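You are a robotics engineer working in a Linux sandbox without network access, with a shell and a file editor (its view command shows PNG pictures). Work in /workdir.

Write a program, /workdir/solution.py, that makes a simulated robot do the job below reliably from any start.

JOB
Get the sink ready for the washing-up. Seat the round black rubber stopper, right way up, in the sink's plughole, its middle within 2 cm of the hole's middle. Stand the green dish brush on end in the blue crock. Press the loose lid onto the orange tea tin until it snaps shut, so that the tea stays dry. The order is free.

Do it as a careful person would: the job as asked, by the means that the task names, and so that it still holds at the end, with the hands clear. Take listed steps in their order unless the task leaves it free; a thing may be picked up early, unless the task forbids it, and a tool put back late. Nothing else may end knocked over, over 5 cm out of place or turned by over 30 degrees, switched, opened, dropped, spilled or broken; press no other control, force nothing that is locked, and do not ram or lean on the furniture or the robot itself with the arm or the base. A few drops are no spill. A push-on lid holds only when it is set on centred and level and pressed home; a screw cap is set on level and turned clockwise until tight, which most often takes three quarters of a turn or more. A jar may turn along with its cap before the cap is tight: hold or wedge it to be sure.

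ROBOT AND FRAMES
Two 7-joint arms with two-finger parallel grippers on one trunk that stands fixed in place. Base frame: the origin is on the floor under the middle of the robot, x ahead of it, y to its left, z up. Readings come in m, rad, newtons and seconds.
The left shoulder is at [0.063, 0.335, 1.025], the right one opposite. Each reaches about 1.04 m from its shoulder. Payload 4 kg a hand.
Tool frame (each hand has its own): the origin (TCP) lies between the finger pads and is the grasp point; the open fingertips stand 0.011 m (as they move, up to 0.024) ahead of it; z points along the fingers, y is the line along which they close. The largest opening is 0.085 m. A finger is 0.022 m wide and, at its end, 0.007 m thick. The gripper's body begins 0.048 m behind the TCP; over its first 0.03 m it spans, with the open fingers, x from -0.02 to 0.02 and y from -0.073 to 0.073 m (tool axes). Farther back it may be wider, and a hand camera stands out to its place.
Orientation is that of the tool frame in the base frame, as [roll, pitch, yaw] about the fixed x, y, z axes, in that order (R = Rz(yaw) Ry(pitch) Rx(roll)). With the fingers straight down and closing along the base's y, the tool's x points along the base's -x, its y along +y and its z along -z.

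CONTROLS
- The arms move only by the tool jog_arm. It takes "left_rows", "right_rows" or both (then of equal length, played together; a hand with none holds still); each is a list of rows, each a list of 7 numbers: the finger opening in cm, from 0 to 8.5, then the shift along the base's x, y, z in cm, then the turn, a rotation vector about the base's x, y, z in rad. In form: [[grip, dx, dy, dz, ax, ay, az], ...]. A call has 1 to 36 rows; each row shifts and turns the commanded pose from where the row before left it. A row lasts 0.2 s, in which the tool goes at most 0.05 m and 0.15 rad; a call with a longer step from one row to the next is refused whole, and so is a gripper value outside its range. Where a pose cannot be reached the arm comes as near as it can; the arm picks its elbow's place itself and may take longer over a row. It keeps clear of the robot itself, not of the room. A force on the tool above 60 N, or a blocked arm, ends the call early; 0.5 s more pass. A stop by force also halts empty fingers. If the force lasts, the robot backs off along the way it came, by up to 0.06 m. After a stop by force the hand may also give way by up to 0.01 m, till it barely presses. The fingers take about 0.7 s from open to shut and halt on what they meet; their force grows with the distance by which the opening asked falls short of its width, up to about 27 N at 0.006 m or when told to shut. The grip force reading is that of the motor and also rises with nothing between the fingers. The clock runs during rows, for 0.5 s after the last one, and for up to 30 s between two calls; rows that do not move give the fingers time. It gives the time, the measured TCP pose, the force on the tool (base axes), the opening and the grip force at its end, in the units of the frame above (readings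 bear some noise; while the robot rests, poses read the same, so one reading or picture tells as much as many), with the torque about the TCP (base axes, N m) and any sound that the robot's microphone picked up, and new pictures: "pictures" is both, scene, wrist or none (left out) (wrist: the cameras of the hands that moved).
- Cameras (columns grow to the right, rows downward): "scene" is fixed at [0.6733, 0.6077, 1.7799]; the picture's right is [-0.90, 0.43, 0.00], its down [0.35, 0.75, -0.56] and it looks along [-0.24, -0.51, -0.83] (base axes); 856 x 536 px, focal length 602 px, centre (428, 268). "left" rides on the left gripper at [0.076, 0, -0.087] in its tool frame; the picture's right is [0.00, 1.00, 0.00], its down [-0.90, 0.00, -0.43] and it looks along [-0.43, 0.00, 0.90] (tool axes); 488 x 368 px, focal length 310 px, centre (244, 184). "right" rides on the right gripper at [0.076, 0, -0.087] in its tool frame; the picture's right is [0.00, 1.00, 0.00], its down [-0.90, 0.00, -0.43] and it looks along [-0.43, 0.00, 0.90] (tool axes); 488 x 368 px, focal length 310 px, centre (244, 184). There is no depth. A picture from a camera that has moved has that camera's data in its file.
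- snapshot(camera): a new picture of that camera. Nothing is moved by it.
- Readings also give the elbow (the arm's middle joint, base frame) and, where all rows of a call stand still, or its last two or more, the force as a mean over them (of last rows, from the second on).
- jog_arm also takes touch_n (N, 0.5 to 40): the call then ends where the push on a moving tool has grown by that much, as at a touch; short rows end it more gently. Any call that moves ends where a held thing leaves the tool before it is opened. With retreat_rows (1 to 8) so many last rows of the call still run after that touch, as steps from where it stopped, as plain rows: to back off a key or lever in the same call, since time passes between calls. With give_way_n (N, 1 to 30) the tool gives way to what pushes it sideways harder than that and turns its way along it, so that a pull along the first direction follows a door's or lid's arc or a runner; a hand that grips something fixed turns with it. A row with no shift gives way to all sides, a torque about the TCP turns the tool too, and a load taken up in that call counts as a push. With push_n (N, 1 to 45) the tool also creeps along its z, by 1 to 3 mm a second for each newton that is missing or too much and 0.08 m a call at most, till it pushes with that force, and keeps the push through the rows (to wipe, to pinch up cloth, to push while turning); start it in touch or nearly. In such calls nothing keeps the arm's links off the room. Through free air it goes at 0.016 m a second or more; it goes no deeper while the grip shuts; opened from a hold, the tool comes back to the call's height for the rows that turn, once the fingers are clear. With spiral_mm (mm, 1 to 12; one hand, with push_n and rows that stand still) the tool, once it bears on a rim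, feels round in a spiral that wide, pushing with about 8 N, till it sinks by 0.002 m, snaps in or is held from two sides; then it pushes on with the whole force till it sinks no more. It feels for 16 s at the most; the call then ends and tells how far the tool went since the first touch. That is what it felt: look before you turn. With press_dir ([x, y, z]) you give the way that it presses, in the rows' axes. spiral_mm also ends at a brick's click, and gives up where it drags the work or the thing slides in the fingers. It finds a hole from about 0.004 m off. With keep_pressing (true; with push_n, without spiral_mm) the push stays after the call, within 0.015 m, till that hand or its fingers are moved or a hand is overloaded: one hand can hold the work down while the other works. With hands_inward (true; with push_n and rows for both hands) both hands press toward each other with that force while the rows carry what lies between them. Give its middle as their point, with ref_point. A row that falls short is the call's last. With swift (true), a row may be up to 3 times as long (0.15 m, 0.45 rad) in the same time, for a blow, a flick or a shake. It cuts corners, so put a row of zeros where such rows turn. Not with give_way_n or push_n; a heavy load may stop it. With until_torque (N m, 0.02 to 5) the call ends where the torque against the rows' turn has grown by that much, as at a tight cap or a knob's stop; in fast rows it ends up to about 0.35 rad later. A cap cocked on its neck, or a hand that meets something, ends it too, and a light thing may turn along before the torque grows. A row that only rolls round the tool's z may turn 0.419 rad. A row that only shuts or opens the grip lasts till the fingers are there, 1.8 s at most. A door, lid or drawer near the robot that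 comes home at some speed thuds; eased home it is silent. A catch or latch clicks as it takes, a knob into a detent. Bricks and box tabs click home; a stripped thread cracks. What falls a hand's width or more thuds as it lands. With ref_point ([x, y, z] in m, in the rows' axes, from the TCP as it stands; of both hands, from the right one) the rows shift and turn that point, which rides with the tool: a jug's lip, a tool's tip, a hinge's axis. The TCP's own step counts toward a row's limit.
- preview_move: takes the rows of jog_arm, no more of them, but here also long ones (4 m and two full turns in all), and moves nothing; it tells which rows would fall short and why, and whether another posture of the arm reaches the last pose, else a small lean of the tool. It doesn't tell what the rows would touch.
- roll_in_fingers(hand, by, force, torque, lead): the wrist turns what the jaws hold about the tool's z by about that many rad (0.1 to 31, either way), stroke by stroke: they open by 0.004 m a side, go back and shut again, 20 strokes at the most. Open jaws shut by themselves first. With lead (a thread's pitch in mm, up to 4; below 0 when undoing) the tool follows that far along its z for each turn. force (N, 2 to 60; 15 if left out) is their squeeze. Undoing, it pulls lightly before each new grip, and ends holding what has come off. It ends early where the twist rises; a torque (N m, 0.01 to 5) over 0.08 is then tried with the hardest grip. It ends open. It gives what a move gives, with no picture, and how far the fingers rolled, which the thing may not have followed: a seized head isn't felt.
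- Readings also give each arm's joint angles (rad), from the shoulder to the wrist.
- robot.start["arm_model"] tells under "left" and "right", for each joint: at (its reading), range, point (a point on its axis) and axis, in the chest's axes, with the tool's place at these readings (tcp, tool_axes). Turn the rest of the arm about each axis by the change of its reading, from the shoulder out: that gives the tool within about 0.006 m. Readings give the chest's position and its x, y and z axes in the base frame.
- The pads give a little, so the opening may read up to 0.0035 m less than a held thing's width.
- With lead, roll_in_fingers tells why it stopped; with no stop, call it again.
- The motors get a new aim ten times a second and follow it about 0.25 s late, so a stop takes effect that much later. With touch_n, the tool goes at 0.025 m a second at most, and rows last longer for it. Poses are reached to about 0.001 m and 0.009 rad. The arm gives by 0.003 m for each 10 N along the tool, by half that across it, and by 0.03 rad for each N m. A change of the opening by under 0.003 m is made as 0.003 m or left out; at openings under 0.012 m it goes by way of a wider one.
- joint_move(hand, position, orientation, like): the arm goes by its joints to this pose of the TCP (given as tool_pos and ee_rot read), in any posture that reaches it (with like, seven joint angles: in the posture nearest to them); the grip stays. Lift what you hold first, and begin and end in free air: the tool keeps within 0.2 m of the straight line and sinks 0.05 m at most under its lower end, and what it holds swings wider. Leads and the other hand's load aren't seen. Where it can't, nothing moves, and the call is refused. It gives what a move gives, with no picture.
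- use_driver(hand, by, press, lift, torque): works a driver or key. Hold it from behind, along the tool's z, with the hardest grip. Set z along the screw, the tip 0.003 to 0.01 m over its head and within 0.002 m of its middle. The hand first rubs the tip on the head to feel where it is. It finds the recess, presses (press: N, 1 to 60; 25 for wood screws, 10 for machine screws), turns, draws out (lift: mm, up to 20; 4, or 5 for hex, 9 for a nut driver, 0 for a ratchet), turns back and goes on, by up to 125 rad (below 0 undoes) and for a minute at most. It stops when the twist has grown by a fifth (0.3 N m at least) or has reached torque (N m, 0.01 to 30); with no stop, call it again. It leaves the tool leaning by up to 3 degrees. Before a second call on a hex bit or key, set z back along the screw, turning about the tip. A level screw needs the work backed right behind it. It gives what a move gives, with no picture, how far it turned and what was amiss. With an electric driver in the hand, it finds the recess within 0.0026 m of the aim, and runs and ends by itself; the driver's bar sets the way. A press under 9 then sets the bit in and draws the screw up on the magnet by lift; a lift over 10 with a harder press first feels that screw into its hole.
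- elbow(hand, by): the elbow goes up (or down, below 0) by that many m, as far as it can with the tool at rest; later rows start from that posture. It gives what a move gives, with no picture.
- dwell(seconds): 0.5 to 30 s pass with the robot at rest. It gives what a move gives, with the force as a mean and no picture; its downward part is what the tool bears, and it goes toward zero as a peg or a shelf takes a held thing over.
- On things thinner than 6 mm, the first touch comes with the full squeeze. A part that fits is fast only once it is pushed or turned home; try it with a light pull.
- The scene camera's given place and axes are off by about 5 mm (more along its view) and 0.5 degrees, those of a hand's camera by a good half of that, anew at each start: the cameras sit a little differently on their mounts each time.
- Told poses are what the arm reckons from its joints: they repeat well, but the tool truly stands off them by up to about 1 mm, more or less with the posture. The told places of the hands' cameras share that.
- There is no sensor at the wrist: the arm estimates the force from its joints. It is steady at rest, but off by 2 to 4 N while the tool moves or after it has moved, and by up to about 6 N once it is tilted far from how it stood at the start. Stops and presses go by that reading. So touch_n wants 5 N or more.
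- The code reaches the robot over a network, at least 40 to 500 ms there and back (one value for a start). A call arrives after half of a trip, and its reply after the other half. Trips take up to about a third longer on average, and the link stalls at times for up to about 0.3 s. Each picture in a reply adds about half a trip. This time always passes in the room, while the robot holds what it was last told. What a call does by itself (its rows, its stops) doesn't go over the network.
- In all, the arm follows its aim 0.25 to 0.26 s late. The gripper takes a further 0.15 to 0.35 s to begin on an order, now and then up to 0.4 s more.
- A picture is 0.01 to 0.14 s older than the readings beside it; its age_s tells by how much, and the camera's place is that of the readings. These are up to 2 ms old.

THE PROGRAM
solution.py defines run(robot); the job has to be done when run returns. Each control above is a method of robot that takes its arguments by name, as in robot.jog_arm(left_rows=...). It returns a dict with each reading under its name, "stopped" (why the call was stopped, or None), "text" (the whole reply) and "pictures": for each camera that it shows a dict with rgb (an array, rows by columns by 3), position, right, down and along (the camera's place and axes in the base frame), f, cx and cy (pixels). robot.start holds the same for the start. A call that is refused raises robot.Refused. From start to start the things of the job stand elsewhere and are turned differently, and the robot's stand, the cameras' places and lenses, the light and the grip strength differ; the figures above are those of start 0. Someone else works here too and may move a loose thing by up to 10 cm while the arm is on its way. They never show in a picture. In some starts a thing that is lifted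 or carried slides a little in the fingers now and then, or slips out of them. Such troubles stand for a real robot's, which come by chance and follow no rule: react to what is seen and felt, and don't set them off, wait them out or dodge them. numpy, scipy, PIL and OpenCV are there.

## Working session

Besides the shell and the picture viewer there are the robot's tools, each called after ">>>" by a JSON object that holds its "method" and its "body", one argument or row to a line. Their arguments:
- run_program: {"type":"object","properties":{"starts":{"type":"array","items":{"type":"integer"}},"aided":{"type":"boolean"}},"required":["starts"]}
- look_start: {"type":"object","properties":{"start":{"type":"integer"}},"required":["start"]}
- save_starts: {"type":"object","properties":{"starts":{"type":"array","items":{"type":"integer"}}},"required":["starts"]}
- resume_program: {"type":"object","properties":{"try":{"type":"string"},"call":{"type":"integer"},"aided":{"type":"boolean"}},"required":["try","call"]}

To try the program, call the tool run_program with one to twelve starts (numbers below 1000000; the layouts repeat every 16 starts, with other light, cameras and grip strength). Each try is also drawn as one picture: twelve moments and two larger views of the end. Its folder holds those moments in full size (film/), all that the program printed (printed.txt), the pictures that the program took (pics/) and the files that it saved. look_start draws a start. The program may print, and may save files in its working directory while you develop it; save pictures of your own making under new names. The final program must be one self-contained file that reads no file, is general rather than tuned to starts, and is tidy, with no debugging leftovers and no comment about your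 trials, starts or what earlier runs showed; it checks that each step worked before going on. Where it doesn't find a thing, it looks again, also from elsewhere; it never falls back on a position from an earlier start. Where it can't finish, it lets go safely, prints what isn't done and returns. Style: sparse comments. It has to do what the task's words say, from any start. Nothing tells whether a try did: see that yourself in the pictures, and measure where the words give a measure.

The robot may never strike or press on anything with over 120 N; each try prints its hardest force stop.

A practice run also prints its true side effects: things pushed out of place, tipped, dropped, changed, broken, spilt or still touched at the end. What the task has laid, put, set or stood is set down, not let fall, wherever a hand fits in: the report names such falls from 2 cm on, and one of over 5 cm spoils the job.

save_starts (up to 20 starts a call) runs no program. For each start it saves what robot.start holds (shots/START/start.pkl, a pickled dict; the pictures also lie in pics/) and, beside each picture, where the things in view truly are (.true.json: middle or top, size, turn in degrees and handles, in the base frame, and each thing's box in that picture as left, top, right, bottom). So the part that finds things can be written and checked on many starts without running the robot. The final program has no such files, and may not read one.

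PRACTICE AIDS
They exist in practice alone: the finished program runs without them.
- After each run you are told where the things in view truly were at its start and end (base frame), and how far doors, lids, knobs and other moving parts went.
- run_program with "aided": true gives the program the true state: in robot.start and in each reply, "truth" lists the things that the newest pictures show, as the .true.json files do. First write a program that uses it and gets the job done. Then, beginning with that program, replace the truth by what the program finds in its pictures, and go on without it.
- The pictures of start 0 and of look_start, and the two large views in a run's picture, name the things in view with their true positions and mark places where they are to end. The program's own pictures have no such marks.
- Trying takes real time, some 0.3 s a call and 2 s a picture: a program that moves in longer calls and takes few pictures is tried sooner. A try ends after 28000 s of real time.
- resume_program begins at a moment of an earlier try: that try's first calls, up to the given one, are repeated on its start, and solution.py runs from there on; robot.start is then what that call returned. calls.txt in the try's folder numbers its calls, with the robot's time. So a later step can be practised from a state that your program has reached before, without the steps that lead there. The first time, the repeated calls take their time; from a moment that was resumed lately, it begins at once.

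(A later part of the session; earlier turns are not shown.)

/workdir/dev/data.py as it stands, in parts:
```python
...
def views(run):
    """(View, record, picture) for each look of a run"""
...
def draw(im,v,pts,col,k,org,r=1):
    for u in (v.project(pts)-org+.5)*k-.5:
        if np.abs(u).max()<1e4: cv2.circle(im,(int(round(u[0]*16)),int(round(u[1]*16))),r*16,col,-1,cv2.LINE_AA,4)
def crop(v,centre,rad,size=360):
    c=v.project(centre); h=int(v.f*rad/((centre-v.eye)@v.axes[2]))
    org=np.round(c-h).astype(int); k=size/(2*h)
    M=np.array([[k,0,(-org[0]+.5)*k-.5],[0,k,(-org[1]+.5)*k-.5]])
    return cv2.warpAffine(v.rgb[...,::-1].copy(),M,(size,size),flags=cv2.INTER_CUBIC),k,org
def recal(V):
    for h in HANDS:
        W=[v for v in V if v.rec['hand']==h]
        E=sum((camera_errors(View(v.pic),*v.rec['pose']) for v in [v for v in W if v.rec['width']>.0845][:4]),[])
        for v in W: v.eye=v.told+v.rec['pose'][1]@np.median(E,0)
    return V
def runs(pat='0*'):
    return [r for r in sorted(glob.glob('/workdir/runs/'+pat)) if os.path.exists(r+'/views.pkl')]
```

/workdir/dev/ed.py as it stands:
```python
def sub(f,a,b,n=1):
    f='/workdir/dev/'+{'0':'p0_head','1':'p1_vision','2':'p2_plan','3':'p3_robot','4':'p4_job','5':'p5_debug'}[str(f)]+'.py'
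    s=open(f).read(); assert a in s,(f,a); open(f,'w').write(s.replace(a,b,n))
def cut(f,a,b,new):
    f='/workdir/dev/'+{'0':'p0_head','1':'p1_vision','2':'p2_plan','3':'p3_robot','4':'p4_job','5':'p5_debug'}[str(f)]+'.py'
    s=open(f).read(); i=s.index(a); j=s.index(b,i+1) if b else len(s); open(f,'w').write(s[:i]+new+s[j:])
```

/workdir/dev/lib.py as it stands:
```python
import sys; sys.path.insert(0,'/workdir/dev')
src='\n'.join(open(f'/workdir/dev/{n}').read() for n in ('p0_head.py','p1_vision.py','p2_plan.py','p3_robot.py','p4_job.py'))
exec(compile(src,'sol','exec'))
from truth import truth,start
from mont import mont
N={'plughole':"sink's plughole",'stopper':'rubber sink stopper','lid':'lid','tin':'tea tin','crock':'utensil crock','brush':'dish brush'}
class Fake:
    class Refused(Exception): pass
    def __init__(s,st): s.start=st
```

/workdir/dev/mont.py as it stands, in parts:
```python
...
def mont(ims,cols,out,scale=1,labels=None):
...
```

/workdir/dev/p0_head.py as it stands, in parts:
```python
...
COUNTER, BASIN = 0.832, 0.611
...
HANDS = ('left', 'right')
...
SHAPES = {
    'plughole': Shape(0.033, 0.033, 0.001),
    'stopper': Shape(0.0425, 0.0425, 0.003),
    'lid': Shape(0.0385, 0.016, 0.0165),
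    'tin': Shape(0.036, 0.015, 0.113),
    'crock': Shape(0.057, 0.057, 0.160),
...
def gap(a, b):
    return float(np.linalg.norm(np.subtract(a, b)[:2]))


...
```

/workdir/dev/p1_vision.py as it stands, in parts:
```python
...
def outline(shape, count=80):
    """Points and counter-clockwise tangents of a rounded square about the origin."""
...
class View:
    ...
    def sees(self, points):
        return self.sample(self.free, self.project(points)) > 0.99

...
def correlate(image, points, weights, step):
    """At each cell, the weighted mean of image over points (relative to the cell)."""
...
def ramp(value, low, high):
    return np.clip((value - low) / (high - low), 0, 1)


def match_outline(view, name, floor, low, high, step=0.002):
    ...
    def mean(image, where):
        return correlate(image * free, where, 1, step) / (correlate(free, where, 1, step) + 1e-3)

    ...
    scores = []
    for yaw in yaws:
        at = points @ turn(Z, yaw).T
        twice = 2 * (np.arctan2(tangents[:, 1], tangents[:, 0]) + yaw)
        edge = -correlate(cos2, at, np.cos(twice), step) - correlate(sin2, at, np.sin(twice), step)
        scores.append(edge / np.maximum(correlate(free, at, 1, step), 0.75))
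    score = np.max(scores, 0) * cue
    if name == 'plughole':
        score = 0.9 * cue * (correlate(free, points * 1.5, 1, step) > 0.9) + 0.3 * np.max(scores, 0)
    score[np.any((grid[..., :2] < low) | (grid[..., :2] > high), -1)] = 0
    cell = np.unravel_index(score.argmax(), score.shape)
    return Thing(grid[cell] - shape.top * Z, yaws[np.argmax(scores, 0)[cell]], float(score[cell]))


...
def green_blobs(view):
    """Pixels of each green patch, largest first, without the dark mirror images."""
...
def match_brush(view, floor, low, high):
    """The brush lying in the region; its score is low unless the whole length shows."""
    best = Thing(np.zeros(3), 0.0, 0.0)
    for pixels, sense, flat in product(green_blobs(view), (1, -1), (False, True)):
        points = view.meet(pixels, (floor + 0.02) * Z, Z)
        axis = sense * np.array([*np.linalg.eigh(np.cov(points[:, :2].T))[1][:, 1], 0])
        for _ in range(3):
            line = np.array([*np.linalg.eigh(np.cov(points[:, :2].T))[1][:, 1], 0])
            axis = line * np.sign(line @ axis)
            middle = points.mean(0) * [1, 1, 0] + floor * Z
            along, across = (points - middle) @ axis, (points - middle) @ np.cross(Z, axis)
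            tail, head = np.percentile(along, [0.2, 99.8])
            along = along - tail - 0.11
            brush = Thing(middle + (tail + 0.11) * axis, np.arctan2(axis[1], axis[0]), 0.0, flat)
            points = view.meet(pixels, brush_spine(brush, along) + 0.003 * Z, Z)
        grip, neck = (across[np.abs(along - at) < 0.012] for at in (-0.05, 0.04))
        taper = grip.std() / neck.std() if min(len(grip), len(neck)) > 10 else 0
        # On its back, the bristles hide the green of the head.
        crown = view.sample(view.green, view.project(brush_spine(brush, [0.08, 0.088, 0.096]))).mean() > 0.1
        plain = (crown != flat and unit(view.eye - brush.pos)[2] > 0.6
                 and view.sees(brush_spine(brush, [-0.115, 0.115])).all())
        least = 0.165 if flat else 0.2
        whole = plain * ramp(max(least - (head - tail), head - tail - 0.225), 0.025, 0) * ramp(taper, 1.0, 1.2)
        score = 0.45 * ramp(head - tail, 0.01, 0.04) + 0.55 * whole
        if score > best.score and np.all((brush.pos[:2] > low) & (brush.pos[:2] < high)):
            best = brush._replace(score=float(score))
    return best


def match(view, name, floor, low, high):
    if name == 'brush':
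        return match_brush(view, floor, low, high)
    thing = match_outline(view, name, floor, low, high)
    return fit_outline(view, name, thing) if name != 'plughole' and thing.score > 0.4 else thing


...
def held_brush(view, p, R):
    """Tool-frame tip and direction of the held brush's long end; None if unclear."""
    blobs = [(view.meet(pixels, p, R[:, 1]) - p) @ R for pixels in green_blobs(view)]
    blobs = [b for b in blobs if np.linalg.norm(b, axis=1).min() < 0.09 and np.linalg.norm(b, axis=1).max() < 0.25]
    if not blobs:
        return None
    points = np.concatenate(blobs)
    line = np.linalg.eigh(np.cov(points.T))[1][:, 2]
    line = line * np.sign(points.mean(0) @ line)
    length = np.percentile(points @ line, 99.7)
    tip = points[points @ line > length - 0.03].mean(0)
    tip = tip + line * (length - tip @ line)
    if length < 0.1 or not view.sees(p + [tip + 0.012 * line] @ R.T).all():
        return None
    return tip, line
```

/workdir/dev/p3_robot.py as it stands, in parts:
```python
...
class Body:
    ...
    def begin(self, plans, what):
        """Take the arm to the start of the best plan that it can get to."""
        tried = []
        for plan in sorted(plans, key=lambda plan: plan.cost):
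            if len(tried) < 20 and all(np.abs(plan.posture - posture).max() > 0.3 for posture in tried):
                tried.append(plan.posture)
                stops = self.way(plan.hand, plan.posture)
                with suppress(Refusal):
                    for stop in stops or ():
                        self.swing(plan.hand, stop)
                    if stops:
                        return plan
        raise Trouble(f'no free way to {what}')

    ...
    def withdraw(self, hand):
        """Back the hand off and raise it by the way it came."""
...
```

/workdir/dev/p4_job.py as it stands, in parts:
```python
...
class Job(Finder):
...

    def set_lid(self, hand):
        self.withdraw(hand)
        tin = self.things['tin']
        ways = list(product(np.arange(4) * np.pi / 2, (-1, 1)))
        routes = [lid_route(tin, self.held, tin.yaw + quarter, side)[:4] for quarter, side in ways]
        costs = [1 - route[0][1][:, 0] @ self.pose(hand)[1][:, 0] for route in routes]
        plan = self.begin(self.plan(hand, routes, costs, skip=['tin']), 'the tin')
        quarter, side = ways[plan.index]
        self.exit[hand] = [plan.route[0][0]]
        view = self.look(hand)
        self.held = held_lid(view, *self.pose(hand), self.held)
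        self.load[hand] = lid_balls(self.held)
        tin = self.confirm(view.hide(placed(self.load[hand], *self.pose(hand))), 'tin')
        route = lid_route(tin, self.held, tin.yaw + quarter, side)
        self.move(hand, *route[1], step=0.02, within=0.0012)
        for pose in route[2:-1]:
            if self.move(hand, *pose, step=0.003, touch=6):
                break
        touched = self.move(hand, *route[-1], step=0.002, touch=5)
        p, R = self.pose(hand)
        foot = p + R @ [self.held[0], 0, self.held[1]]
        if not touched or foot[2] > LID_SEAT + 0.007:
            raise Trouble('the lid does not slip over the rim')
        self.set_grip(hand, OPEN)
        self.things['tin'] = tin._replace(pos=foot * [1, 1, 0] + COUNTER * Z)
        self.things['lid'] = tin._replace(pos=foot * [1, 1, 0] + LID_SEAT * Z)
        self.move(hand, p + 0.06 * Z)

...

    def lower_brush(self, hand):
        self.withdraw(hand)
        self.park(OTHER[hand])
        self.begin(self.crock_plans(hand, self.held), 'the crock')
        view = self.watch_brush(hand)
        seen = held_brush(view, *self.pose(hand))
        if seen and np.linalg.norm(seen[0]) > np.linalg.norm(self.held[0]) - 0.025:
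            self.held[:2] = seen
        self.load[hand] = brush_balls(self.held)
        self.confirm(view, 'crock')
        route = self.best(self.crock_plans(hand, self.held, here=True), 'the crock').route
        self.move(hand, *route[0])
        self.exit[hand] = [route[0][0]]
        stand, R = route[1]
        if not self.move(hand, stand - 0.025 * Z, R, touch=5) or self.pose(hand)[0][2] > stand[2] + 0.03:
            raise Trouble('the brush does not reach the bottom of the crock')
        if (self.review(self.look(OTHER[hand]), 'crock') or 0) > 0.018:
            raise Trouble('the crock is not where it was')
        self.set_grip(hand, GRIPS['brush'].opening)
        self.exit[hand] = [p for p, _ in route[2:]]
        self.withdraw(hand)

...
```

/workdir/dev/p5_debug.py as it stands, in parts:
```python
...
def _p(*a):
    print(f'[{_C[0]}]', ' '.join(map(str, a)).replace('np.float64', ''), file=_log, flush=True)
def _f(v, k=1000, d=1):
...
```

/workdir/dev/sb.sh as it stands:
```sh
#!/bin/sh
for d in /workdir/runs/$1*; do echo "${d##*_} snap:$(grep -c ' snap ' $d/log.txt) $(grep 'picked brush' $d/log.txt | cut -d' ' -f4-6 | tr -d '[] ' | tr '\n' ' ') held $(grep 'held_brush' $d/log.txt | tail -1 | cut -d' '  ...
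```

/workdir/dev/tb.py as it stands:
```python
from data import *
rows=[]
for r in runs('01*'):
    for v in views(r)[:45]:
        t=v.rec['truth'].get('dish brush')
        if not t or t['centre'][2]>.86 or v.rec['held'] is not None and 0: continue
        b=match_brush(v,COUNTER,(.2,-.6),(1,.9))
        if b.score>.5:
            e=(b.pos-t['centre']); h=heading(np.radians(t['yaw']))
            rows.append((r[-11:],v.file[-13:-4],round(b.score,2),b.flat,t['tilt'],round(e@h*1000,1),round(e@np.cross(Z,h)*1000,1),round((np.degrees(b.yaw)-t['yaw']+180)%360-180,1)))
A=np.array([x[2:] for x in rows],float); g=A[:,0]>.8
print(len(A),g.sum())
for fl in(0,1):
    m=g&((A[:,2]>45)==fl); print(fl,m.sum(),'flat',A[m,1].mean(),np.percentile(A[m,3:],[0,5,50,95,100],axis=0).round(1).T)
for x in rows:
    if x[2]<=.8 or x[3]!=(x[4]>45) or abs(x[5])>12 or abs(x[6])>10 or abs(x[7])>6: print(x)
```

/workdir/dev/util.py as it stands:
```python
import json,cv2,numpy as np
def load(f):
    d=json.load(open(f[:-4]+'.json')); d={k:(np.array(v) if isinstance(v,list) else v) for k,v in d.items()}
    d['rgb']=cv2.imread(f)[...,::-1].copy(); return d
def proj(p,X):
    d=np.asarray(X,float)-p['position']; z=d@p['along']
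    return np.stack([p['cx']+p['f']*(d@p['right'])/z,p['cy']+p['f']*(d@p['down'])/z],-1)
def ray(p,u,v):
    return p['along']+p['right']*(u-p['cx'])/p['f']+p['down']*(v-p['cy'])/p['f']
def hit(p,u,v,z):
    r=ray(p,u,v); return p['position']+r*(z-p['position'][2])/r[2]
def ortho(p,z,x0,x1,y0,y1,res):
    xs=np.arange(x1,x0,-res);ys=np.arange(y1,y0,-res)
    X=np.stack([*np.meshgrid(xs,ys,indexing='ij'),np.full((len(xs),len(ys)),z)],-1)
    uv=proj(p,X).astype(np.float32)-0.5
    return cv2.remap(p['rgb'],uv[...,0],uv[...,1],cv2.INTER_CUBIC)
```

>>> {"method": "run_program", "body": {
  "starts": [62,65,66,68,69,71,73,75],
  "aided": true
}}

```text
start 62: the program ran to its end; ended at 381 s after 166 calls; force stops 0; side effects: none; picture: runs/014_start62/film.png
truly, at the start (base frame, m): rubber sink stopper middle [0.42, -0.22, 0.627], turned -90.0 degrees; sink's plughole top [0.639, -0.337, 0.612], turned -90.0 degrees; dish brush middle [0.772, -0.037, 0.851], turned 12.0 degrees; utensil crock middle [0.361, 0.148, 0.912], turned 35.0 degrees; tea tin middle [0.318, 0.308, 0.888], turned 23.0 degrees
truly, at the end (base frame, m): rubber sink stopper middle [0.643, -0.339, 0.627], turned 18.0 degrees; sink's plughole top [0.639, -0.337, 0.612], turned -90.0 degrees; dish brush middle [0.376, 0.117, 0.942], turned 109.0 degrees; utensil crock middle [0.361, 0.148, 0.912], turned 35.0 degrees; tea tin middle [0.317, 0.303, 0.888], turned 23.0 degrees; lid middle [0.317, 0.303, 0.939], turned -67.0 degrees
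truly, parts that move: tap lever turns from 0 (shut) to 36 (open) degrees: -0 at the start, -0 to -0 on the way, -0 at the end; tap spout turns from 0 (shut) to -50 (open) degrees: 0 at the start, 0 to 0 on the way, 0 at the end; tap heat collar turns from 0 (shut) to 40 (open) degrees: 0 at the start, 0 to 0 on the way, 0 at the end
Trying again: the stopper is not where it was
Trying again: no free way to the crock

start 65: the program ran to its end; ended at 300 s after 132 calls; force stops 0; side effects: none; picture: runs/014_start65/film.png
truly, at the start (base frame, m): rubber sink stopper middle [0.42, -0.22, 0.627], turned -90.0 degrees; sink's plughole top [0.639, -0.337, 0.612], turned -90.0 degrees; dish brush middle [0.702, 0.18, 0.851], turned 13.0 degrees; utensil crock middle [0.619, 0.011, 0.912], turned 1.0 degrees; tea tin middle [0.619, 0.414, 0.888], turned 104.0 degrees; lid middle [0.48, 0.37, 0.841], turned -90.0 degrees
truly, at the end (base frame, m): rubber sink stopper middle [0.637, -0.342, 0.627], turned -164.0 degrees; sink's plughole top [0.639, -0.337, 0.612], turned -90.0 degrees; dish brush middle [0.607, 0.043, 0.942], turned -75.0 degrees; utensil crock middle [0.619, 0.011, 0.912], turned 1.0 degrees; tea tin middle [0.617, 0.41, 0.888], turned 105.0 degrees; lid middle [0.617, 0.41, 0.939], turned -75.0 degrees
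truly, parts that move: tap spout turns from 0 (shut) to -50 (open) degrees: 0 at the start, 0 to 0 on the way, 0 at the end; tap lever turns from 0 (shut) to 36 (open) degrees: -0 at the start, -0 to -0 on the way, -0 at the end; tap heat collar turns from 0 (shut) to 40 (open) degrees: 0 at the start, 0 to 0 on the way, 0 at the end
Trying again: the stopper is not where it was

start 66: the program ran to its end; ended at 375 s after 152 calls; force stops 0; side effects: none; picture: runs/014_start66/film.png
truly, at the start (base frame, m): rubber sink stopper middle [0.42, -0.17, 0.627], turned -90.0 degrees; sink's plughole top [0.639, -0.287, 0.612], turned -90.0 degrees; dish brush middle [0.857, 0.199, 0.851], turned -130.0 degrees; utensil crock middle [0.361, 0.287, 0.912], turned -100.0 degrees; tea tin middle [0.616, 0.35, 0.888], turned -74.0 degrees; lid middle [0.48, 0.42, 0.841], turned -90.0 degrees; tap spout middle [0.783, -0.27, 1.132], turned to 0.0 degrees (shut 0.0, open -50.0)
truly, at the end (base frame, m): rubber sink stopper middle [0.641, -0.285, 0.628], turned 45.0 degrees; sink's plughole top [0.639, -0.287, 0.612], turned -90.0 degrees; dish brush middle [0.362, 0.318, 0.941], turned -95.0 degrees; utensil crock middle [0.361, 0.287, 0.912], turned -100.0 degrees; tea tin middle [0.613, 0.346, 0.888], turned -74.0 degrees
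truly, parts that move: tap spout turns from 0 (shut) to -50 (open) degrees: 0 at the start, 0 to 0 on the way, 0 at the end; tap lever turns from 0 (shut) to 36 (open) degrees: -0 at the start, -0 to -0 on the way, -0 at the end; tap heat collar turns from 0 (shut) to 40 (open) degrees: 0 at the start, 0 to 0 on the way, 0 at the end
Trying again: the brush is not where it was

start 68: the program ran to its end; ended at 396 s after 186 calls; force stops 0; side effects: none; picture: runs/014_start68/film.png
truly, at the start (base frame, m): rubber sink stopper middle [0.42, -0.27, 0.627], turned -90.0 degrees; sink's plughole top [0.639, -0.387, 0.612], turned -90.0 degrees; dish brush middle [0.805, 0.132, 0.851], turned -136.0 degrees; utensil crock middle [0.513, -0.001, 0.912], turned 73.0 degrees; tea tin middle [0.591, 0.218, 0.888], turned -148.0 degrees; lid middle [0.48, 0.32, 0.841], turned -90.0 degrees
truly, at the end (base frame, m): rubber sink stopper middle [0.639, -0.386, 0.627], turned -44.0 degrees; sink's plughole top [0.639, -0.387, 0.612], turned -90.0 degrees; dish brush middle [0.507, 0.025, 0.939], turned -85.0 degrees; utensil crock middle [0.513, -0.001, 0.912], turned 73.0 degrees; tea tin middle [0.561, 0.242, 0.888], turned -155.0 degrees
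truly, parts that move: tap spout turns from 0 (shut) to -50 (open) degrees: 0 at the start, 0 to 0 on the way, 0 at the end
Trying again: the stopper is not where it was
Trying again: it slipped out of the fingers
Trying again: the brush is not where it was

start 69: the program ran to its end; ended at 356 s after 145 calls; force stops 0; side effects: none; picture: runs/014_start69/film.png
truly, at the start (base frame, m): rubber sink stopper middle [0.42, -0.27, 0.627], turned -90.0 degrees; sink's plughole top [0.639, -0.387, 0.612], turned -90.0 degrees; dish brush middle [0.806, 0.125, 0.851], turned -151.0 degrees; utensil crock middle [0.352, -0.003, 0.912], turned 94.0 degrees; tea tin middle [0.424, 0.148, 0.888], turned 85.0 degrees; lid middle [0.48, 0.32, 0.841], turned -90.0 degrees
truly, at the end (base frame, m): rubber sink stopper middle [0.637, -0.387, 0.628], turned 91.0 degrees; sink's plughole top [0.639, -0.387, 0.612], turned -90.0 degrees; dish brush middle [0.361, -0.036, 0.942], turned 106.0 degrees; utensil crock middle [0.352, -0.003, 0.912], turned 94.0 degrees; tea tin middle [0.421, 0.151, 0.888], turned 85.0 degrees
truly, parts that move: tap spout turns from 0 (shut) to -50 (open) degrees: 0 at the start, 0 to 0 on the way, 0 at the end; tap lever turns from 0 (shut) to 36 (open) degrees: -0 at the start, -0 to -0 on the way, -0 at the end; tap heat collar turns from 0 (shut) to 40 (open) degrees: 0 at the start, 0 to 0 on the way, 0 at the end
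Trying again: the stopper is not where it was

start 71: the program ran to its end; ended at 475 s after 217 calls; force stops 0; side effects: tea tin was pushed out of place; picture: runs/014_start71/film.png
truly, at the start (base frame, m): rubber sink stopper middle [0.42, -0.27, 0.627], turned -90.0 degrees; sink's plughole top [0.639, -0.387, 0.612], turned -90.0 degrees; dish brush middle [0.739, 0.231, 0.851], turned 129.0 degrees; utensil crock middle [0.425, -0.034, 0.912], turned -50.0 degrees; tea tin middle [0.642, 0.077, 0.888], turned 86.0 degrees; lid middle [0.48, 0.32, 0.841], turned -90.0 degrees
truly, at the end (base frame, m): rubber sink stopper middle [0.641, -0.387, 0.628], turned -135.0 degrees; sink's plughole top [0.639, -0.387, 0.612], turned -90.0 degrees; dish brush middle [0.423, -0.001, 0.942], turned -96.0 degrees; utensil crock middle [0.425, -0.034, 0.912], turned -50.0 degrees
truly, parts that move: tap spout turns from 0 (shut) to -50 (open) degrees: 0 at the start, 0 to 0 on the way, 0 at the end; tap lever turns from 0 (shut) to 36 (open) degrees: -0 at the start, -0 to -0 on the way, -0 at the end; tap heat collar turns from 0 (shut) to 40 (open) degrees: 0 at the start, 0 to 0 on the way, 0 at the end
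Trying again: no free way to the crock

start 73: the program ran to its end; ended at 319 s after 143 calls; force stops 0; side effects: none; picture: runs/014_start73/film.png
truly, at the start (base frame, m): rubber sink stopper middle [0.42, -0.22, 0.627], turned -90.0 degrees; sink's plughole top [0.639, -0.337, 0.612], turned -90.0 degrees; dish brush middle [0.688, 0.318, 0.851], turned 166.0 degrees; utensil crock middle [0.502, 0.142, 0.912], turned 48.0 degrees; tea tin middle [0.327, 0.313, 0.888], turned 46.0 degrees
truly, at the end (base frame, m): rubber sink stopper middle [0.638, -0.33, 0.627], turned 15.0 degrees; sink's plughole top [0.639, -0.337, 0.612], turned -90.0 degrees; dish brush middle [0.469, 0.128, 0.943], turned 12.0 degrees; utensil crock middle [0.502, 0.142, 0.912], turned 48.0 degrees; tea tin middle [0.322, 0.313, 0.888], turned 46.0 degrees; lid middle [0.322, 0.313, 0.939], turned -134.0 degrees
truly, parts that move: tap spout turns from 0 (shut) to -50 (open) degrees: 0 at the start, 0 to 0 on the way, 0 at the end; tap lever turns from 0 (shut) to 36 (open) degrees: -0 at the start, -0 to -0 on the way, -0 at the end; tap heat collar turns from 0 (shut) to 40 (open) degrees: 0 at the start, 0 to 0 on the way, 0 at the end
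Trying again: the brush is not where it was

start 75: the program ran to its end; ended at 317 s after 139 calls; force stops 0; side effects: none; picture: runs/014_start75/film.png
truly, at the start (base frame, m): rubber sink stopper middle [0.47, -0.22, 0.627], turned -90.0 degrees; sink's plughole top [0.689, -0.337, 0.612], turned -90.0 degrees; dish brush middle [0.824, 0.264, 0.851], turned 169.0 degrees; utensil crock middle [0.386, 0.147, 0.912], turned 45.0 degrees; tea tin middle [0.673, 0.417, 0.888], turned 170.0 degrees
truly, at the end (base frame, m): rubber sink stopper middle [0.675, -0.336, 0.627], turned 15.0 degrees; sink's plughole top [0.689, -0.337, 0.612], turned -90.0 degrees; dish brush middle [0.353, 0.133, 0.942], turned 18.0 degrees; utensil crock middle [0.386, 0.147, 0.912], turned 45.0 degrees; tea tin middle [0.677, 0.419, 0.888], turned 170.0 degrees
truly, parts that move: tap spout turns from 0 (shut) to -50 (open) degrees: 0 at the start, 0 to 0 on the way, 0 at the end; tap lever turns from 0 (shut) to 36 (open) degrees: -0 at the start, -0 to -0 on the way, -0 at the end; tap heat collar turns from 0 (shut) to 40 (open) degrees: 0 at the start, 0 to 0 on the way, 0 at the end
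```

```bash
cd /workdir; dev/sb.sh 014; echo; grep -nE "T tea tin" runs/014_start71/log.txt runs/014_start68/log.txt | cut -c1-110; echo; sed -n '/picked brush/,$p' runs/014_start71/log.txt | grep -vE "match|in_place" | cut -c1-150 | head -60
```

```text
start62 snap:1 143.9,-0.0,82.6, 157.9,0.0,91.2,  held 153.9,-0.0,79.3, tilt 104 112 
start65 snap:1 143.9,-0.0,82.6,  held 138.3,-0.0,77.4, tilt 101 112 
start66 snap:1 -104.5,0.0,60.5, -143.9,-0.0,82.6,  held -140.0,-0.0,71.3, tilt 104 114 
start68 snap:1 118.0,-0.0,96.8, -143.9,0.0,82.6, 184.3,-0.0,55.3,  held 176.2,-0.0,30.6, tilt 109 118 
[63] SLID lid [0.0, 0.0, 5.0] tilt 0 z 1.067 after 2.6
[125] SLID brush [170.0, 46.0, 126.0] tilt 3 z 0.852 after 2.3
start69 snap:1 90.9,-0.0,80.2, 143.9,-0.0,82.6,  held 141.3,-0.0,74.7, tilt 102 111 
start71 snap:1 104.5,-0.0,60.5, 143.9,0.0,82.6, -143.9,-0.0,82.6,  held -136.7,0.0,72.4, tilt 101 113 
start73 snap:1 -104.5,0.0,60.5, -143.9,0.0,82.6,  held -139.6,-0.0,76.6, tilt 100 110 
start75 snap:1 104.5,-0.0,60.5, 127.6,-0.0,110.8,  held 120.9,0.0,104.0, tilt 98 110 

runs/014_start71/log.txt:52:[59]    T tea tin [0.645, 0.078, 0.888] 86.0 0
runs/014_start71/log.txt:77:[89]    T tea tin [0.54, 0.06, 0.898] 175.0 22
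runs/014_start71/log.txt:80:[90]    T tea tin [0.514, 0.097, 0.888] 180.0 0
runs/014_start68/log.txt:59:[68]    T tea tin [0.591, 0.221, 0.888] -148.0 0
runs/014_start68/log.txt:84:[98]    T tea tin [0.561, 0.242, 0.888] -155.0 0

[88] picked brush [[104.5, -0.0, 60.5], [874.9, -0.0, 484.3], [0.0, 0.0, 0.0]]
[88] plan ('left', 840, 593, (1.98)) 0.9s
[89]    T dish brush [0.574, 0.185, 0.972] 69.0 4
[89]    T tea tin [0.54, 0.06, 0.898] 175.0 22
[89]    T lid [0.537, 0.041, 0.945] -5.0 22
[90]    T dish brush [0.415, 0.216, 1.07] 9.0 4
[90]    T tea tin [0.514, 0.097, 0.888] 180.0 0
[90]    T lid [0.514, 0.097, 0.939] 0.0 0
[90] begin ('a free spot', 'left', (1.98), [0.426, 0.216, 1.077], [-0.34, -0.05, -0.94], '') 0.0s
[91]    T dish brush [0.415, 0.216, 0.894] 9.0 4
[92]    T dish brush [0.399, 0.213, 0.852] 9.0 2
[98] begin ('a place to look from', 'left', (0.45), [0.4, 0.261, 1.077], [0.0, -0.28, -0.96], '') 0.0s
[100] begin ('a place to look from', 'left', (0.35), [0.432, 0.245, 1.077], [-0.2, -0.2, -0.96], '') 0.0s
[103] begin ('a place to look from', 'left', (0.6), [0.556, 0.196, 1.207], [0.2, -0.2, -0.96], '') 0.0s
[106] begin ('a place to look from', 'left', (0.36), [0.419, 0.243, 1.077], [-0.2, -0.2, -0.96], '') 0.0s
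[108] begin ('a place to look from', 'left', (0.25), [0.398, 0.26, 1.077], [0.0, -0.28, -0.96], '') 0.0s
[111] begin ('a place to look from', 'left', (0.26), [0.391, 0.412, 1.207], [0.28, 0.0, -0.96], '') 0.0s
[114] begin ('a place to look from', 'left', (0.16), [0.391, 0.26, 1.077], [0.0, -0.28, -0.96], '') 0.0s
[116] begin ('a place to look from', 'left', (0.38), [0.398, 0.26, 1.077], [0.0, -0.28, -0.96], '') 0.0s
[119] begin ('a place to look from', 'right', (0.95), [0.659, -0.061, 1.193], [0.41, 0.14, -0.9], '') 0.0s
[121] begin ('a place to look from', 'left', (0.13), [0.363, 0.245, 1.077], [0.2, -0.2, -0.96], '') 0.0s
[123] begin ('a place to look from', 'left', (0.18), [0.363, 0.245, 1.077], [0.2, -0.2, -0.96], '') 0.0s
[126] begin ('a place to look from', 'left', (0.87), [0.659, 0.309, 1.193], [0.41, 0.14, -0.9], '') 0.0s
[129] begin ('a place to look from', 'left', (0.22), [0.324, 0.198, 1.077], [0.28, 0.0, -0.96], '') 0.0s
[132] begin ('a place to look from', 'left', (0.3), [0.396, 0.258, 1.077], [0.0, -0.28, -0.96], '') 0.0s
[135] begin ('a resting place', 'left', (0.57), [0.3, 0.5, 1.25], [0.0, 0.0, -1.0], [0.5, -0.0, 0.5, 0.0, 0.0, -0.0, -0.0]) 0.0s
[137] begin ('a place to look from', 'right', (1.02), [0.374, -0.099, 1.196], [0.26, 0.28, -0.92], '') 0.0s
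[140] begin ('a resting place', 'right', (0.55), [0.3, -0.5, 1.25], [0.0, 0.0, -1.0], [0.3, -0.0, 0.3, 0.0, 0.0, -0.0, -0.0]) 0.0s
[140] plan ('left', 168, 473, (0.91)) 0.6s
[140] plan ('right', 168, 317, (0.54)) 0.4s
[142] begin ('the brush', 'right', (3.93), [0.323, 0.193, 1.077], [0.51, 0.09, -0.85], '') 0.0s
[151] set_grip ('right', 0, 0.0247, [0.3465, 0.1977, 0.8595]) 0.0s
[152]    T dish brush [0.4, 0.21, 0.876] 11.0 0
[152] picked brush [[143.9, 0.0, 82.6], [905.2, 0.0, 424.9], [-6.2, -0.0, 10.2]]
[153]    T dish brush [0.4, 0.21, 0.907] 11.0 0
[154]    T dish brush [0.376, 0.205, 1.068] 11.0 0
[155]    T dish brush [0.428, 0.09, 1.071] -15.0 21
[156]    T dish brush [0.466, 0.031, 1.134] -31.0 47
[157]    T dish brush [0.428, -0.008, 1.116] -49.0 64
[158]    T dish brush [0.427, -0.026, 1.151] -81.0 85
[158] begin ('the crock', 'right', (2.11), [0.425, -0.029, 1.206], [0.0, 0.8, -0.6], '') 0.4s
[161] begin ('a place to look from', 'left', (1.99), [0.229, 0.056, 1.205], [0.7, -0.35, -0.63], '') 0.0s
[162] held_brush ([134.4, 0.0, 70.5], [0.93, -0.0, 0.37]) 0.0s
[162] plan ('right', 15, 0, None) 0.0s
[162] stand_brush TROUBLE no free way to the crock
[164] plan ('right', 840, 178, (2.13)) 0.5s
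[165]    T dish brush [0.456, 0.026, 1.091] -20.0 55
[166]    T dish brush [0.521, 0.141, 1.123] 12.0 28
[167]    T dish brush [0.579, 0.297, 1.069] 41.0 0
[167] begin ('a free spot', 'right', (2.13), [0.538, 0.26, 1.077], [0.4, 0.34, -0.85], '') 0.4s
[168]    T dish brush [0.579, 0.296, 0.89] 41.0 0
[169]    T dish brush [0.597, 0.313, 0.852] 41.0 0
[176] begin ('a resting place', 'right', (0.72), [0.3, -0.5, 1.25], [0.0, 0.0, -1.0], '') 0.0s
[178] begin ('a place to look from', 'left', (0.48), [0.551, 0.312, 1.077], [0.28, 0.0, -0.96], '') 0.0s
[181] begin ('a resting place', 'left', (0.56), [0.3, 0.5, 1.25], [0.0, 0.0, -1.0], [0.2, -0.0, 0.2, 0.0, 0.0, -0.0, -0.0]) 0.0s
[181] plan ('left', 168, 674, (0.52)) 0.7s
[181] plan ('right', 168, 190, (1.25)) 0.3s
[183] begin ('the brush', 'left', (3.94), [0.536, 0.259, 1.077], [0.4, 0.34, -0.85], '') 0.0s
[193] set_grip ('left', 0, 0.0247, [0.5536, 0.2748, 0.8597]) 0.0s
[194]    T dish brush [0.596, 0.312, 0.877] 40.0 0
```

```bash
cd /workdir; sed -n '/picked lid/,/close_tin (True/p' runs/014_start68/log.txt | cut -c1-160 | head -60; echo; sed -n '1,/seat_stopper (True/p' runs/014_start75/log.txt | grep -E "plughole|stopper" | cut -c1-150
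```

```text
[61] picked lid [0.0, 14.2, 0.0]
[62]    T lid [0.48, 0.32, 0.896] -90.0 0
[63]    T lid [0.479, 0.32, 1.067] -90.0 0
[63] SLID lid [0.0, 0.0, 5.0] tilt 0 z 1.067 after 2.6
[63] plan ('left', 8, 51, (0.24)) 0.0s
[64]    T lid [0.567, 0.26, 1.039] -58.0 1
[64] begin ('the tin', 'left', (0.24), [0.567, 0.261, 1.049], [0.0, 0.0, -1.0], '') 0.0s
[65] held_lid ([0.0, 14.2, 0.0], [0.6, 20.1, 0.0], [1.0, 0.4, 10.3]) 0.0s
[65]   match tin 0.832 0.91 [0.591, 0.219] ([-0.1, 0.5], (-0.1))
[66]    T lid [0.589, 0.209, 0.977] -57.0 12
[67]    T lid [0.589, 0.21, 0.959] -57.0 11
[68]    T tea tin [0.591, 0.221, 0.888] -148.0 0
[68]    T lid [0.591, 0.22, 0.958] -58.0 11
[69]    T lid [0.593, 0.223, 0.95] -58.0 1
[70]    T lid [0.593, 0.222, 0.94] -58.0 0
[70]    stop jog_arm stopped in row 8 (left hand): the force on the tool changed by as much None [0.5922, 0.2232, 0.951] [0.2, 1.7, -1.1]
[73]   match lid 0.9319999999999999 0.84 [0.592, 0.222] ([-0.2, 0.4], (-0.0))
[74] set_grip ('left', 0, 0.0, [0.592, 0.2234, 1.0107]) 0.0s
[76]    stop jog_arm stopped in row 7 (left hand): the force on the tool changed by as much None [0.5923, 0.2228, 0.973] [0.4, 0.4, 1.0]
[77]    stop jog_arm  snap [0.5924, 0.2228, 0.9713] [-5.1, 1.1, 20.4]
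[77] close_tin (True, 170.7) 2.7s

[0]   match plughole 0.611 0.75 [0.686, -0.34] ([-3.0, -3.0], '')
[0]   match plughole 0.611 0.67 [0.674, -0.336] ([-15.0, 1.0], '')
[15]   match stopper 0.611 0.88 [0.468, -0.219] ([-1.5, 0.9], '')
[18] begin ('the stopper', 'right', (0.15), [0.514, -0.316, 1.077], [0.0, 0.0, -1.0], '') 0.0s
[22]   match stopper 0.611 0.86 [0.469, -0.22] ([-0.9, 0.5], '')
[27]    T rubber sink stopper [0.469, -0.22, 0.652] -90.0 0
[27] picked stopper [0.0, 0.0, 34.0]
[28]    T rubber sink stopper [0.545, -0.336, 0.652] -90.0 0
[32]    T rubber sink stopper [0.675, -0.337, 0.654] 15.0 1
[33]    T rubber sink stopper [0.675, -0.336, 0.627] 15.0 0
[36]   match stopper 0.611 0.9 [0.674, -0.335] ([-1.3, 0.9], '')
[36] seat_stopper (True, 96.5) 0.9s
```

```bash
cd /workdir/dev; grep -E "match brush" ../runs/014_start71/log.txt | sed -n 3,9p | cut -c1-100; cat > v2.py <<'E'
from data import *
ims=[]
V=views('/workdir/runs/014_start71')
for c in (99,101,107):
    v=[v for v in V if v.rec['call']==c][0]
    im=v.rgb[...,::-1].copy(); im[v.free==0]//=2
    for b in green_blobs(v): im[b[::3,1].astype(int),b[::3,0].astype(int)]=(0,255,255)
    ims.append(im)
V=views('/workdir/runs/014_start75'); h=np.array(V[0].rec['truth']["sink's plughole"]['top'])
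for v in V[:7]:
    if v.sees(h[None])[0]:
        im,k,org=crop(v,h,.075,366); draw(im,v,outline(SHAPES['plughole'],16)[0]+h,(0,255,255),k,org); ims.append(im); print(v.file[-14:],np.linalg.norm(v.eye-h).round(2))
mont(ims[:6],3,'/workdir/view/m.png')
E
python3 v2.py && echo ok
```

```text
[75]   match brush 0.832 1.0 [0.739, 0.231] ([0.2, -0.4], (-0.4))
[99]   match brush 0.832 0.45 [0.398, 0.211] ([-1.4, -1.1], (179.6))
[101]   match brush 0.832 0.45 [0.398, 0.211] ([-1.2, -1.2], (179.8))
[104]   match brush 0.832 0.45 [0.384, 0.209] ([-14.7, -3.0], (-176.9))
[107]   match brush 0.832 0.45 [0.398, 0.211] ([-0.7, -1.1], (179.8))
[109]   match brush 0.832 0.45 [0.398, 0.211] ([-1.4, -1.2], (179.7))
[112]   match brush 0.832 0.45 [0.391, 0.211] ([-7.9, -0.6], (172.4))
s/000_left.png 1.05
/000_right.png 0.82
ok
```

View /workdir/view/m.png

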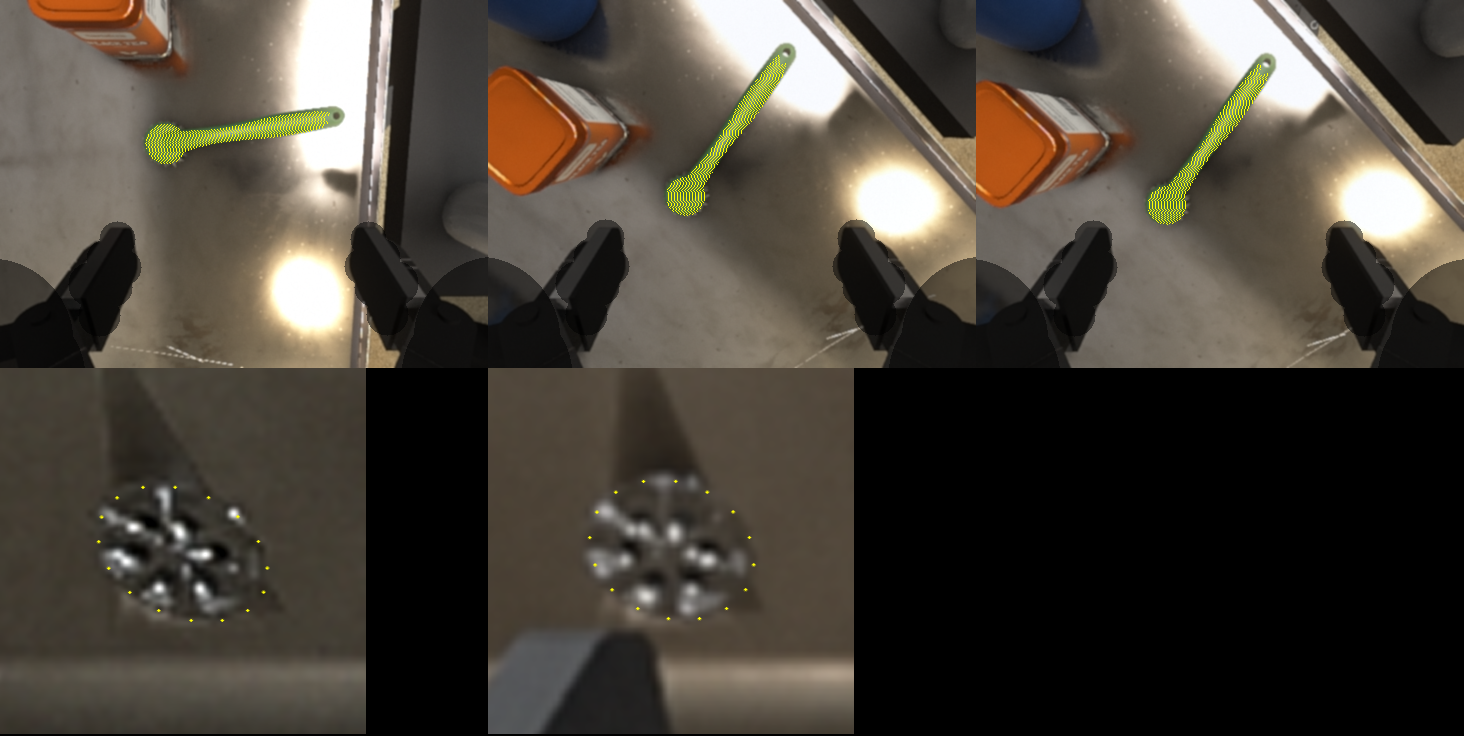

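```bash
cd /workdir/dev; cat > e6.py <<'E'
from ed import *
cut(1,"        grip, neck = (across","        # On its back",'''        grip, neck = (min(np.std(np.r_[across[np.abs(along - at) < 0.006], 0]) for at in places)
                      for places in ((-0.065, -0.05), (0.015, 0.025, 0.035)))
''')
sub(1,"least = 0.165 if flat else 0.2\n","least = 0.16 if flat else 0.195\n")
sub(1,"* ramp(taper, 1.0, 1.2)","* ramp(grip / (neck + 1e-4), 1.0, 1.2)")
sub(1,"""        score = 0.9 * cue * (correlate(free, points * 1.5, 1, step) > 0.9) + 0.3 * np.max(scores, 0)
""","""        score = 0.9 * cue * (correlate(free, points * 1.5, 1, step) > 0.7) + 0.3 * np.max(scores, 0)
""")
sub(3,'''        tried = []
        for plan in sorted(''','''        tried = []
        for hand in HANDS:
            self.withdraw(hand)
        for plan in sorted(''')
sub(4,"    def set_lid(self, hand):\n        self.withdraw(hand)\n","    def set_lid(self, hand):\n")
sub(4,"    def lower_brush(self, hand):\n        self.withdraw(hand)\n","    def lower_brush(self, hand):\n")
sub(1,"    length = np.percentile(points @ line, 99.7)\n","    length = np.percentile(points @ line, 99.7) + 0.005\n")
sub(1,"[tip + 0.012 * line]","[tip + 0.007 * line]")
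E
python3 e6.py; python3 tb.py 2>&1 | sed 's/np.float64//g' | tail -22; cat > th.py <<'E'
from data import *
rows=[]
for r in runs('01*'):
    V=recal(views(r)[:7]); h=np.array(V[0].rec['truth']["sink's plughole"]['top'])
    for v in V:
        if v.rec['truth']['rubber sink stopper']['centre'][2]>.64 or gap(v.rec['truth']['rubber sink stopper']['centre'],h)<.03 or not v.sees(h[None])[0]: continue
        t=match(v,'plughole',BASIN,h[:2]-.1,h[:2]+.1)
        ring=v.sees(t.pos+outline(SHAPES['plughole'])[0]*1.6).mean()
        rows.append((t.score,np.linalg.norm(v.eye-h),ring,*((t.pos-h)[:2]*1000)))
A=np.array(rows); np.save('/tmp/h.npy',A); A=A[A[:,0]>.5]; e=np.hypot(A[:,3],A[:,4])
for lo,hi in ((0,.35),(.35,.55),(.55,.7),(.7,.9),(.9,1.3)):
  for full in (1,0):
    m=(A[:,1]>lo)&(A[:,1]<=hi)&((A[:,2]>.99)==full)
    if m.any(): print(lo,hi,full,m.sum(),'score',A[m,0].mean().round(2),'bias',A[m,3:].mean(0).round(1),'err',np.percentile(e[m],[50,90,100]).round(1))
E
timeout 500 python3 th.py
```

```text
210 208
0 182 flat 0.02197802197802198 [[  -9.1   -4.1   -0.3    2.6    6.2]
 [ -11.9   -3.9   -1.2    2.2   13.6]
 [-176.    -0.8   -0.     0.9    1.9]]
1 26 flat 1.0 [[-3.5 -3.3 -1.8 -1.4 -1.2]
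 [-3.5 -0.9 -0.4  2.9  7.2]
 [-2.3 -2.2 -2.   4.6  6.7]]
('010_start35', '/000_left', 0.93, True, 0, (-7.0), (13.6), (-176.0))
('011_start46', '/150_left', 1.0, True, 144, (-3.5), (7.2), (6.7))
('011_start46', '157_right', 1.0, True, 144, (-3.5), (3.8), (6.7))
('012_start52', '000_right', 0.69, False, 0, (0.2), (-2.5), (-0.5))
('012_start54', '/070_left', 0.64, True, 0, (16.4), (-7.6), (179.0))
('013_start60', '/000_left', 1.0, True, 0, (0.3), (-4.6), (0.6))
('014_start68', '/166_left', 0.85, True, 5, (6.2), (-11.9), (-6.5))
('014_start68', '/181_left', 1.0, True, 5, (3.2), (-0.5), (1.8))
('014_start71', '168_right', 0.84, False, 0, (1.1), (-5.5), (-167.9))
numpy/_core/fromnumeric.py:3860: RuntimeWarning: Mean of empty slice.
  return _methods._mean(a, axis=axis, dtype=dtype,
numpy/_core/_methods.py:144: RuntimeWarning: invalid value encountered in scalar divide
  ret = ret.dtype.type(ret / rcount)
Traceback (most recent call last):
  File "/workdir/dev/th.py", line 4, in <module>
    V=recal(views(r)[:7]); h=np.array(V[0].rec['truth']["sink's plughole"]['top'])
  File "/workdir/dev/data.py", line 27, in recal
    for v in W: v.eye=v.told+v.rec['pose'][1]@np.median(E,0)
                             ~~~~~~~~~~~~~~~~^~~~~~~~~~~~~~~
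ValueError: matmul: Input operand 1 does not have enough dimensions (has 0, gufunc core with signature (n?,k),(k,m?)->(n?,m?) requires 1)
```

```bash
cd /workdir/dev; sed -i 's/V=recal(views(r)\[:7\])/V=views(r)[:7]/' th.py; timeout 500 python3 th.py; cat > v3.py <<'E'
from data import *
ims=[]
for r,f in (('010_start35','000_left'),('013_start60','000_left'),('014_start68','166_left'),('014_start68','181_left')):
    v=[v for v in views('/workdir/runs/'+r) if f in v.file][0]
    im=v.rgb[...,::-1].copy(); im[v.free==0]//=2
    for b in green_blobs(v): im[b[::5,1].astype(int),b[::5,0].astype(int)]=(0,255,255)
    ims.append(im)
mont(ims,4,'/workdir/view/m.png',.8)
E
python3 v3.py && echo ok
```

```text
0 0.35 0 2 score 0.51 bias [30. 98.] err [102.5 102.5 102.5]
0.35 0.55 1 2 score 0.88 bias [-2.  1.] err [2.4 2.7 2.8]
0.55 0.7 1 50 score 0.9 bias [-0.2  0.1] err [2. 4. 6.]
0.55 0.7 0 21 score 0.92 bias [-1.   0.8] err [ 2.   4.5 26.1]
0.7 0.9 1 38 score 0.76 bias [-1.8 -1.8] err [ 4.2  6.3 16.1]
0.7 0.9 0 2 score 0.76 bias [-2. -4.] err [4.6 6.  6.3]
0.9 1.3 1 23 score 0.74 bias [1.  1.5] err [ 4.5  8.9 99. ]
0.9 1.3 0 5 score 0.62 bias [0.  1.2] err [ 7.2 10.  10. ]
ok
```

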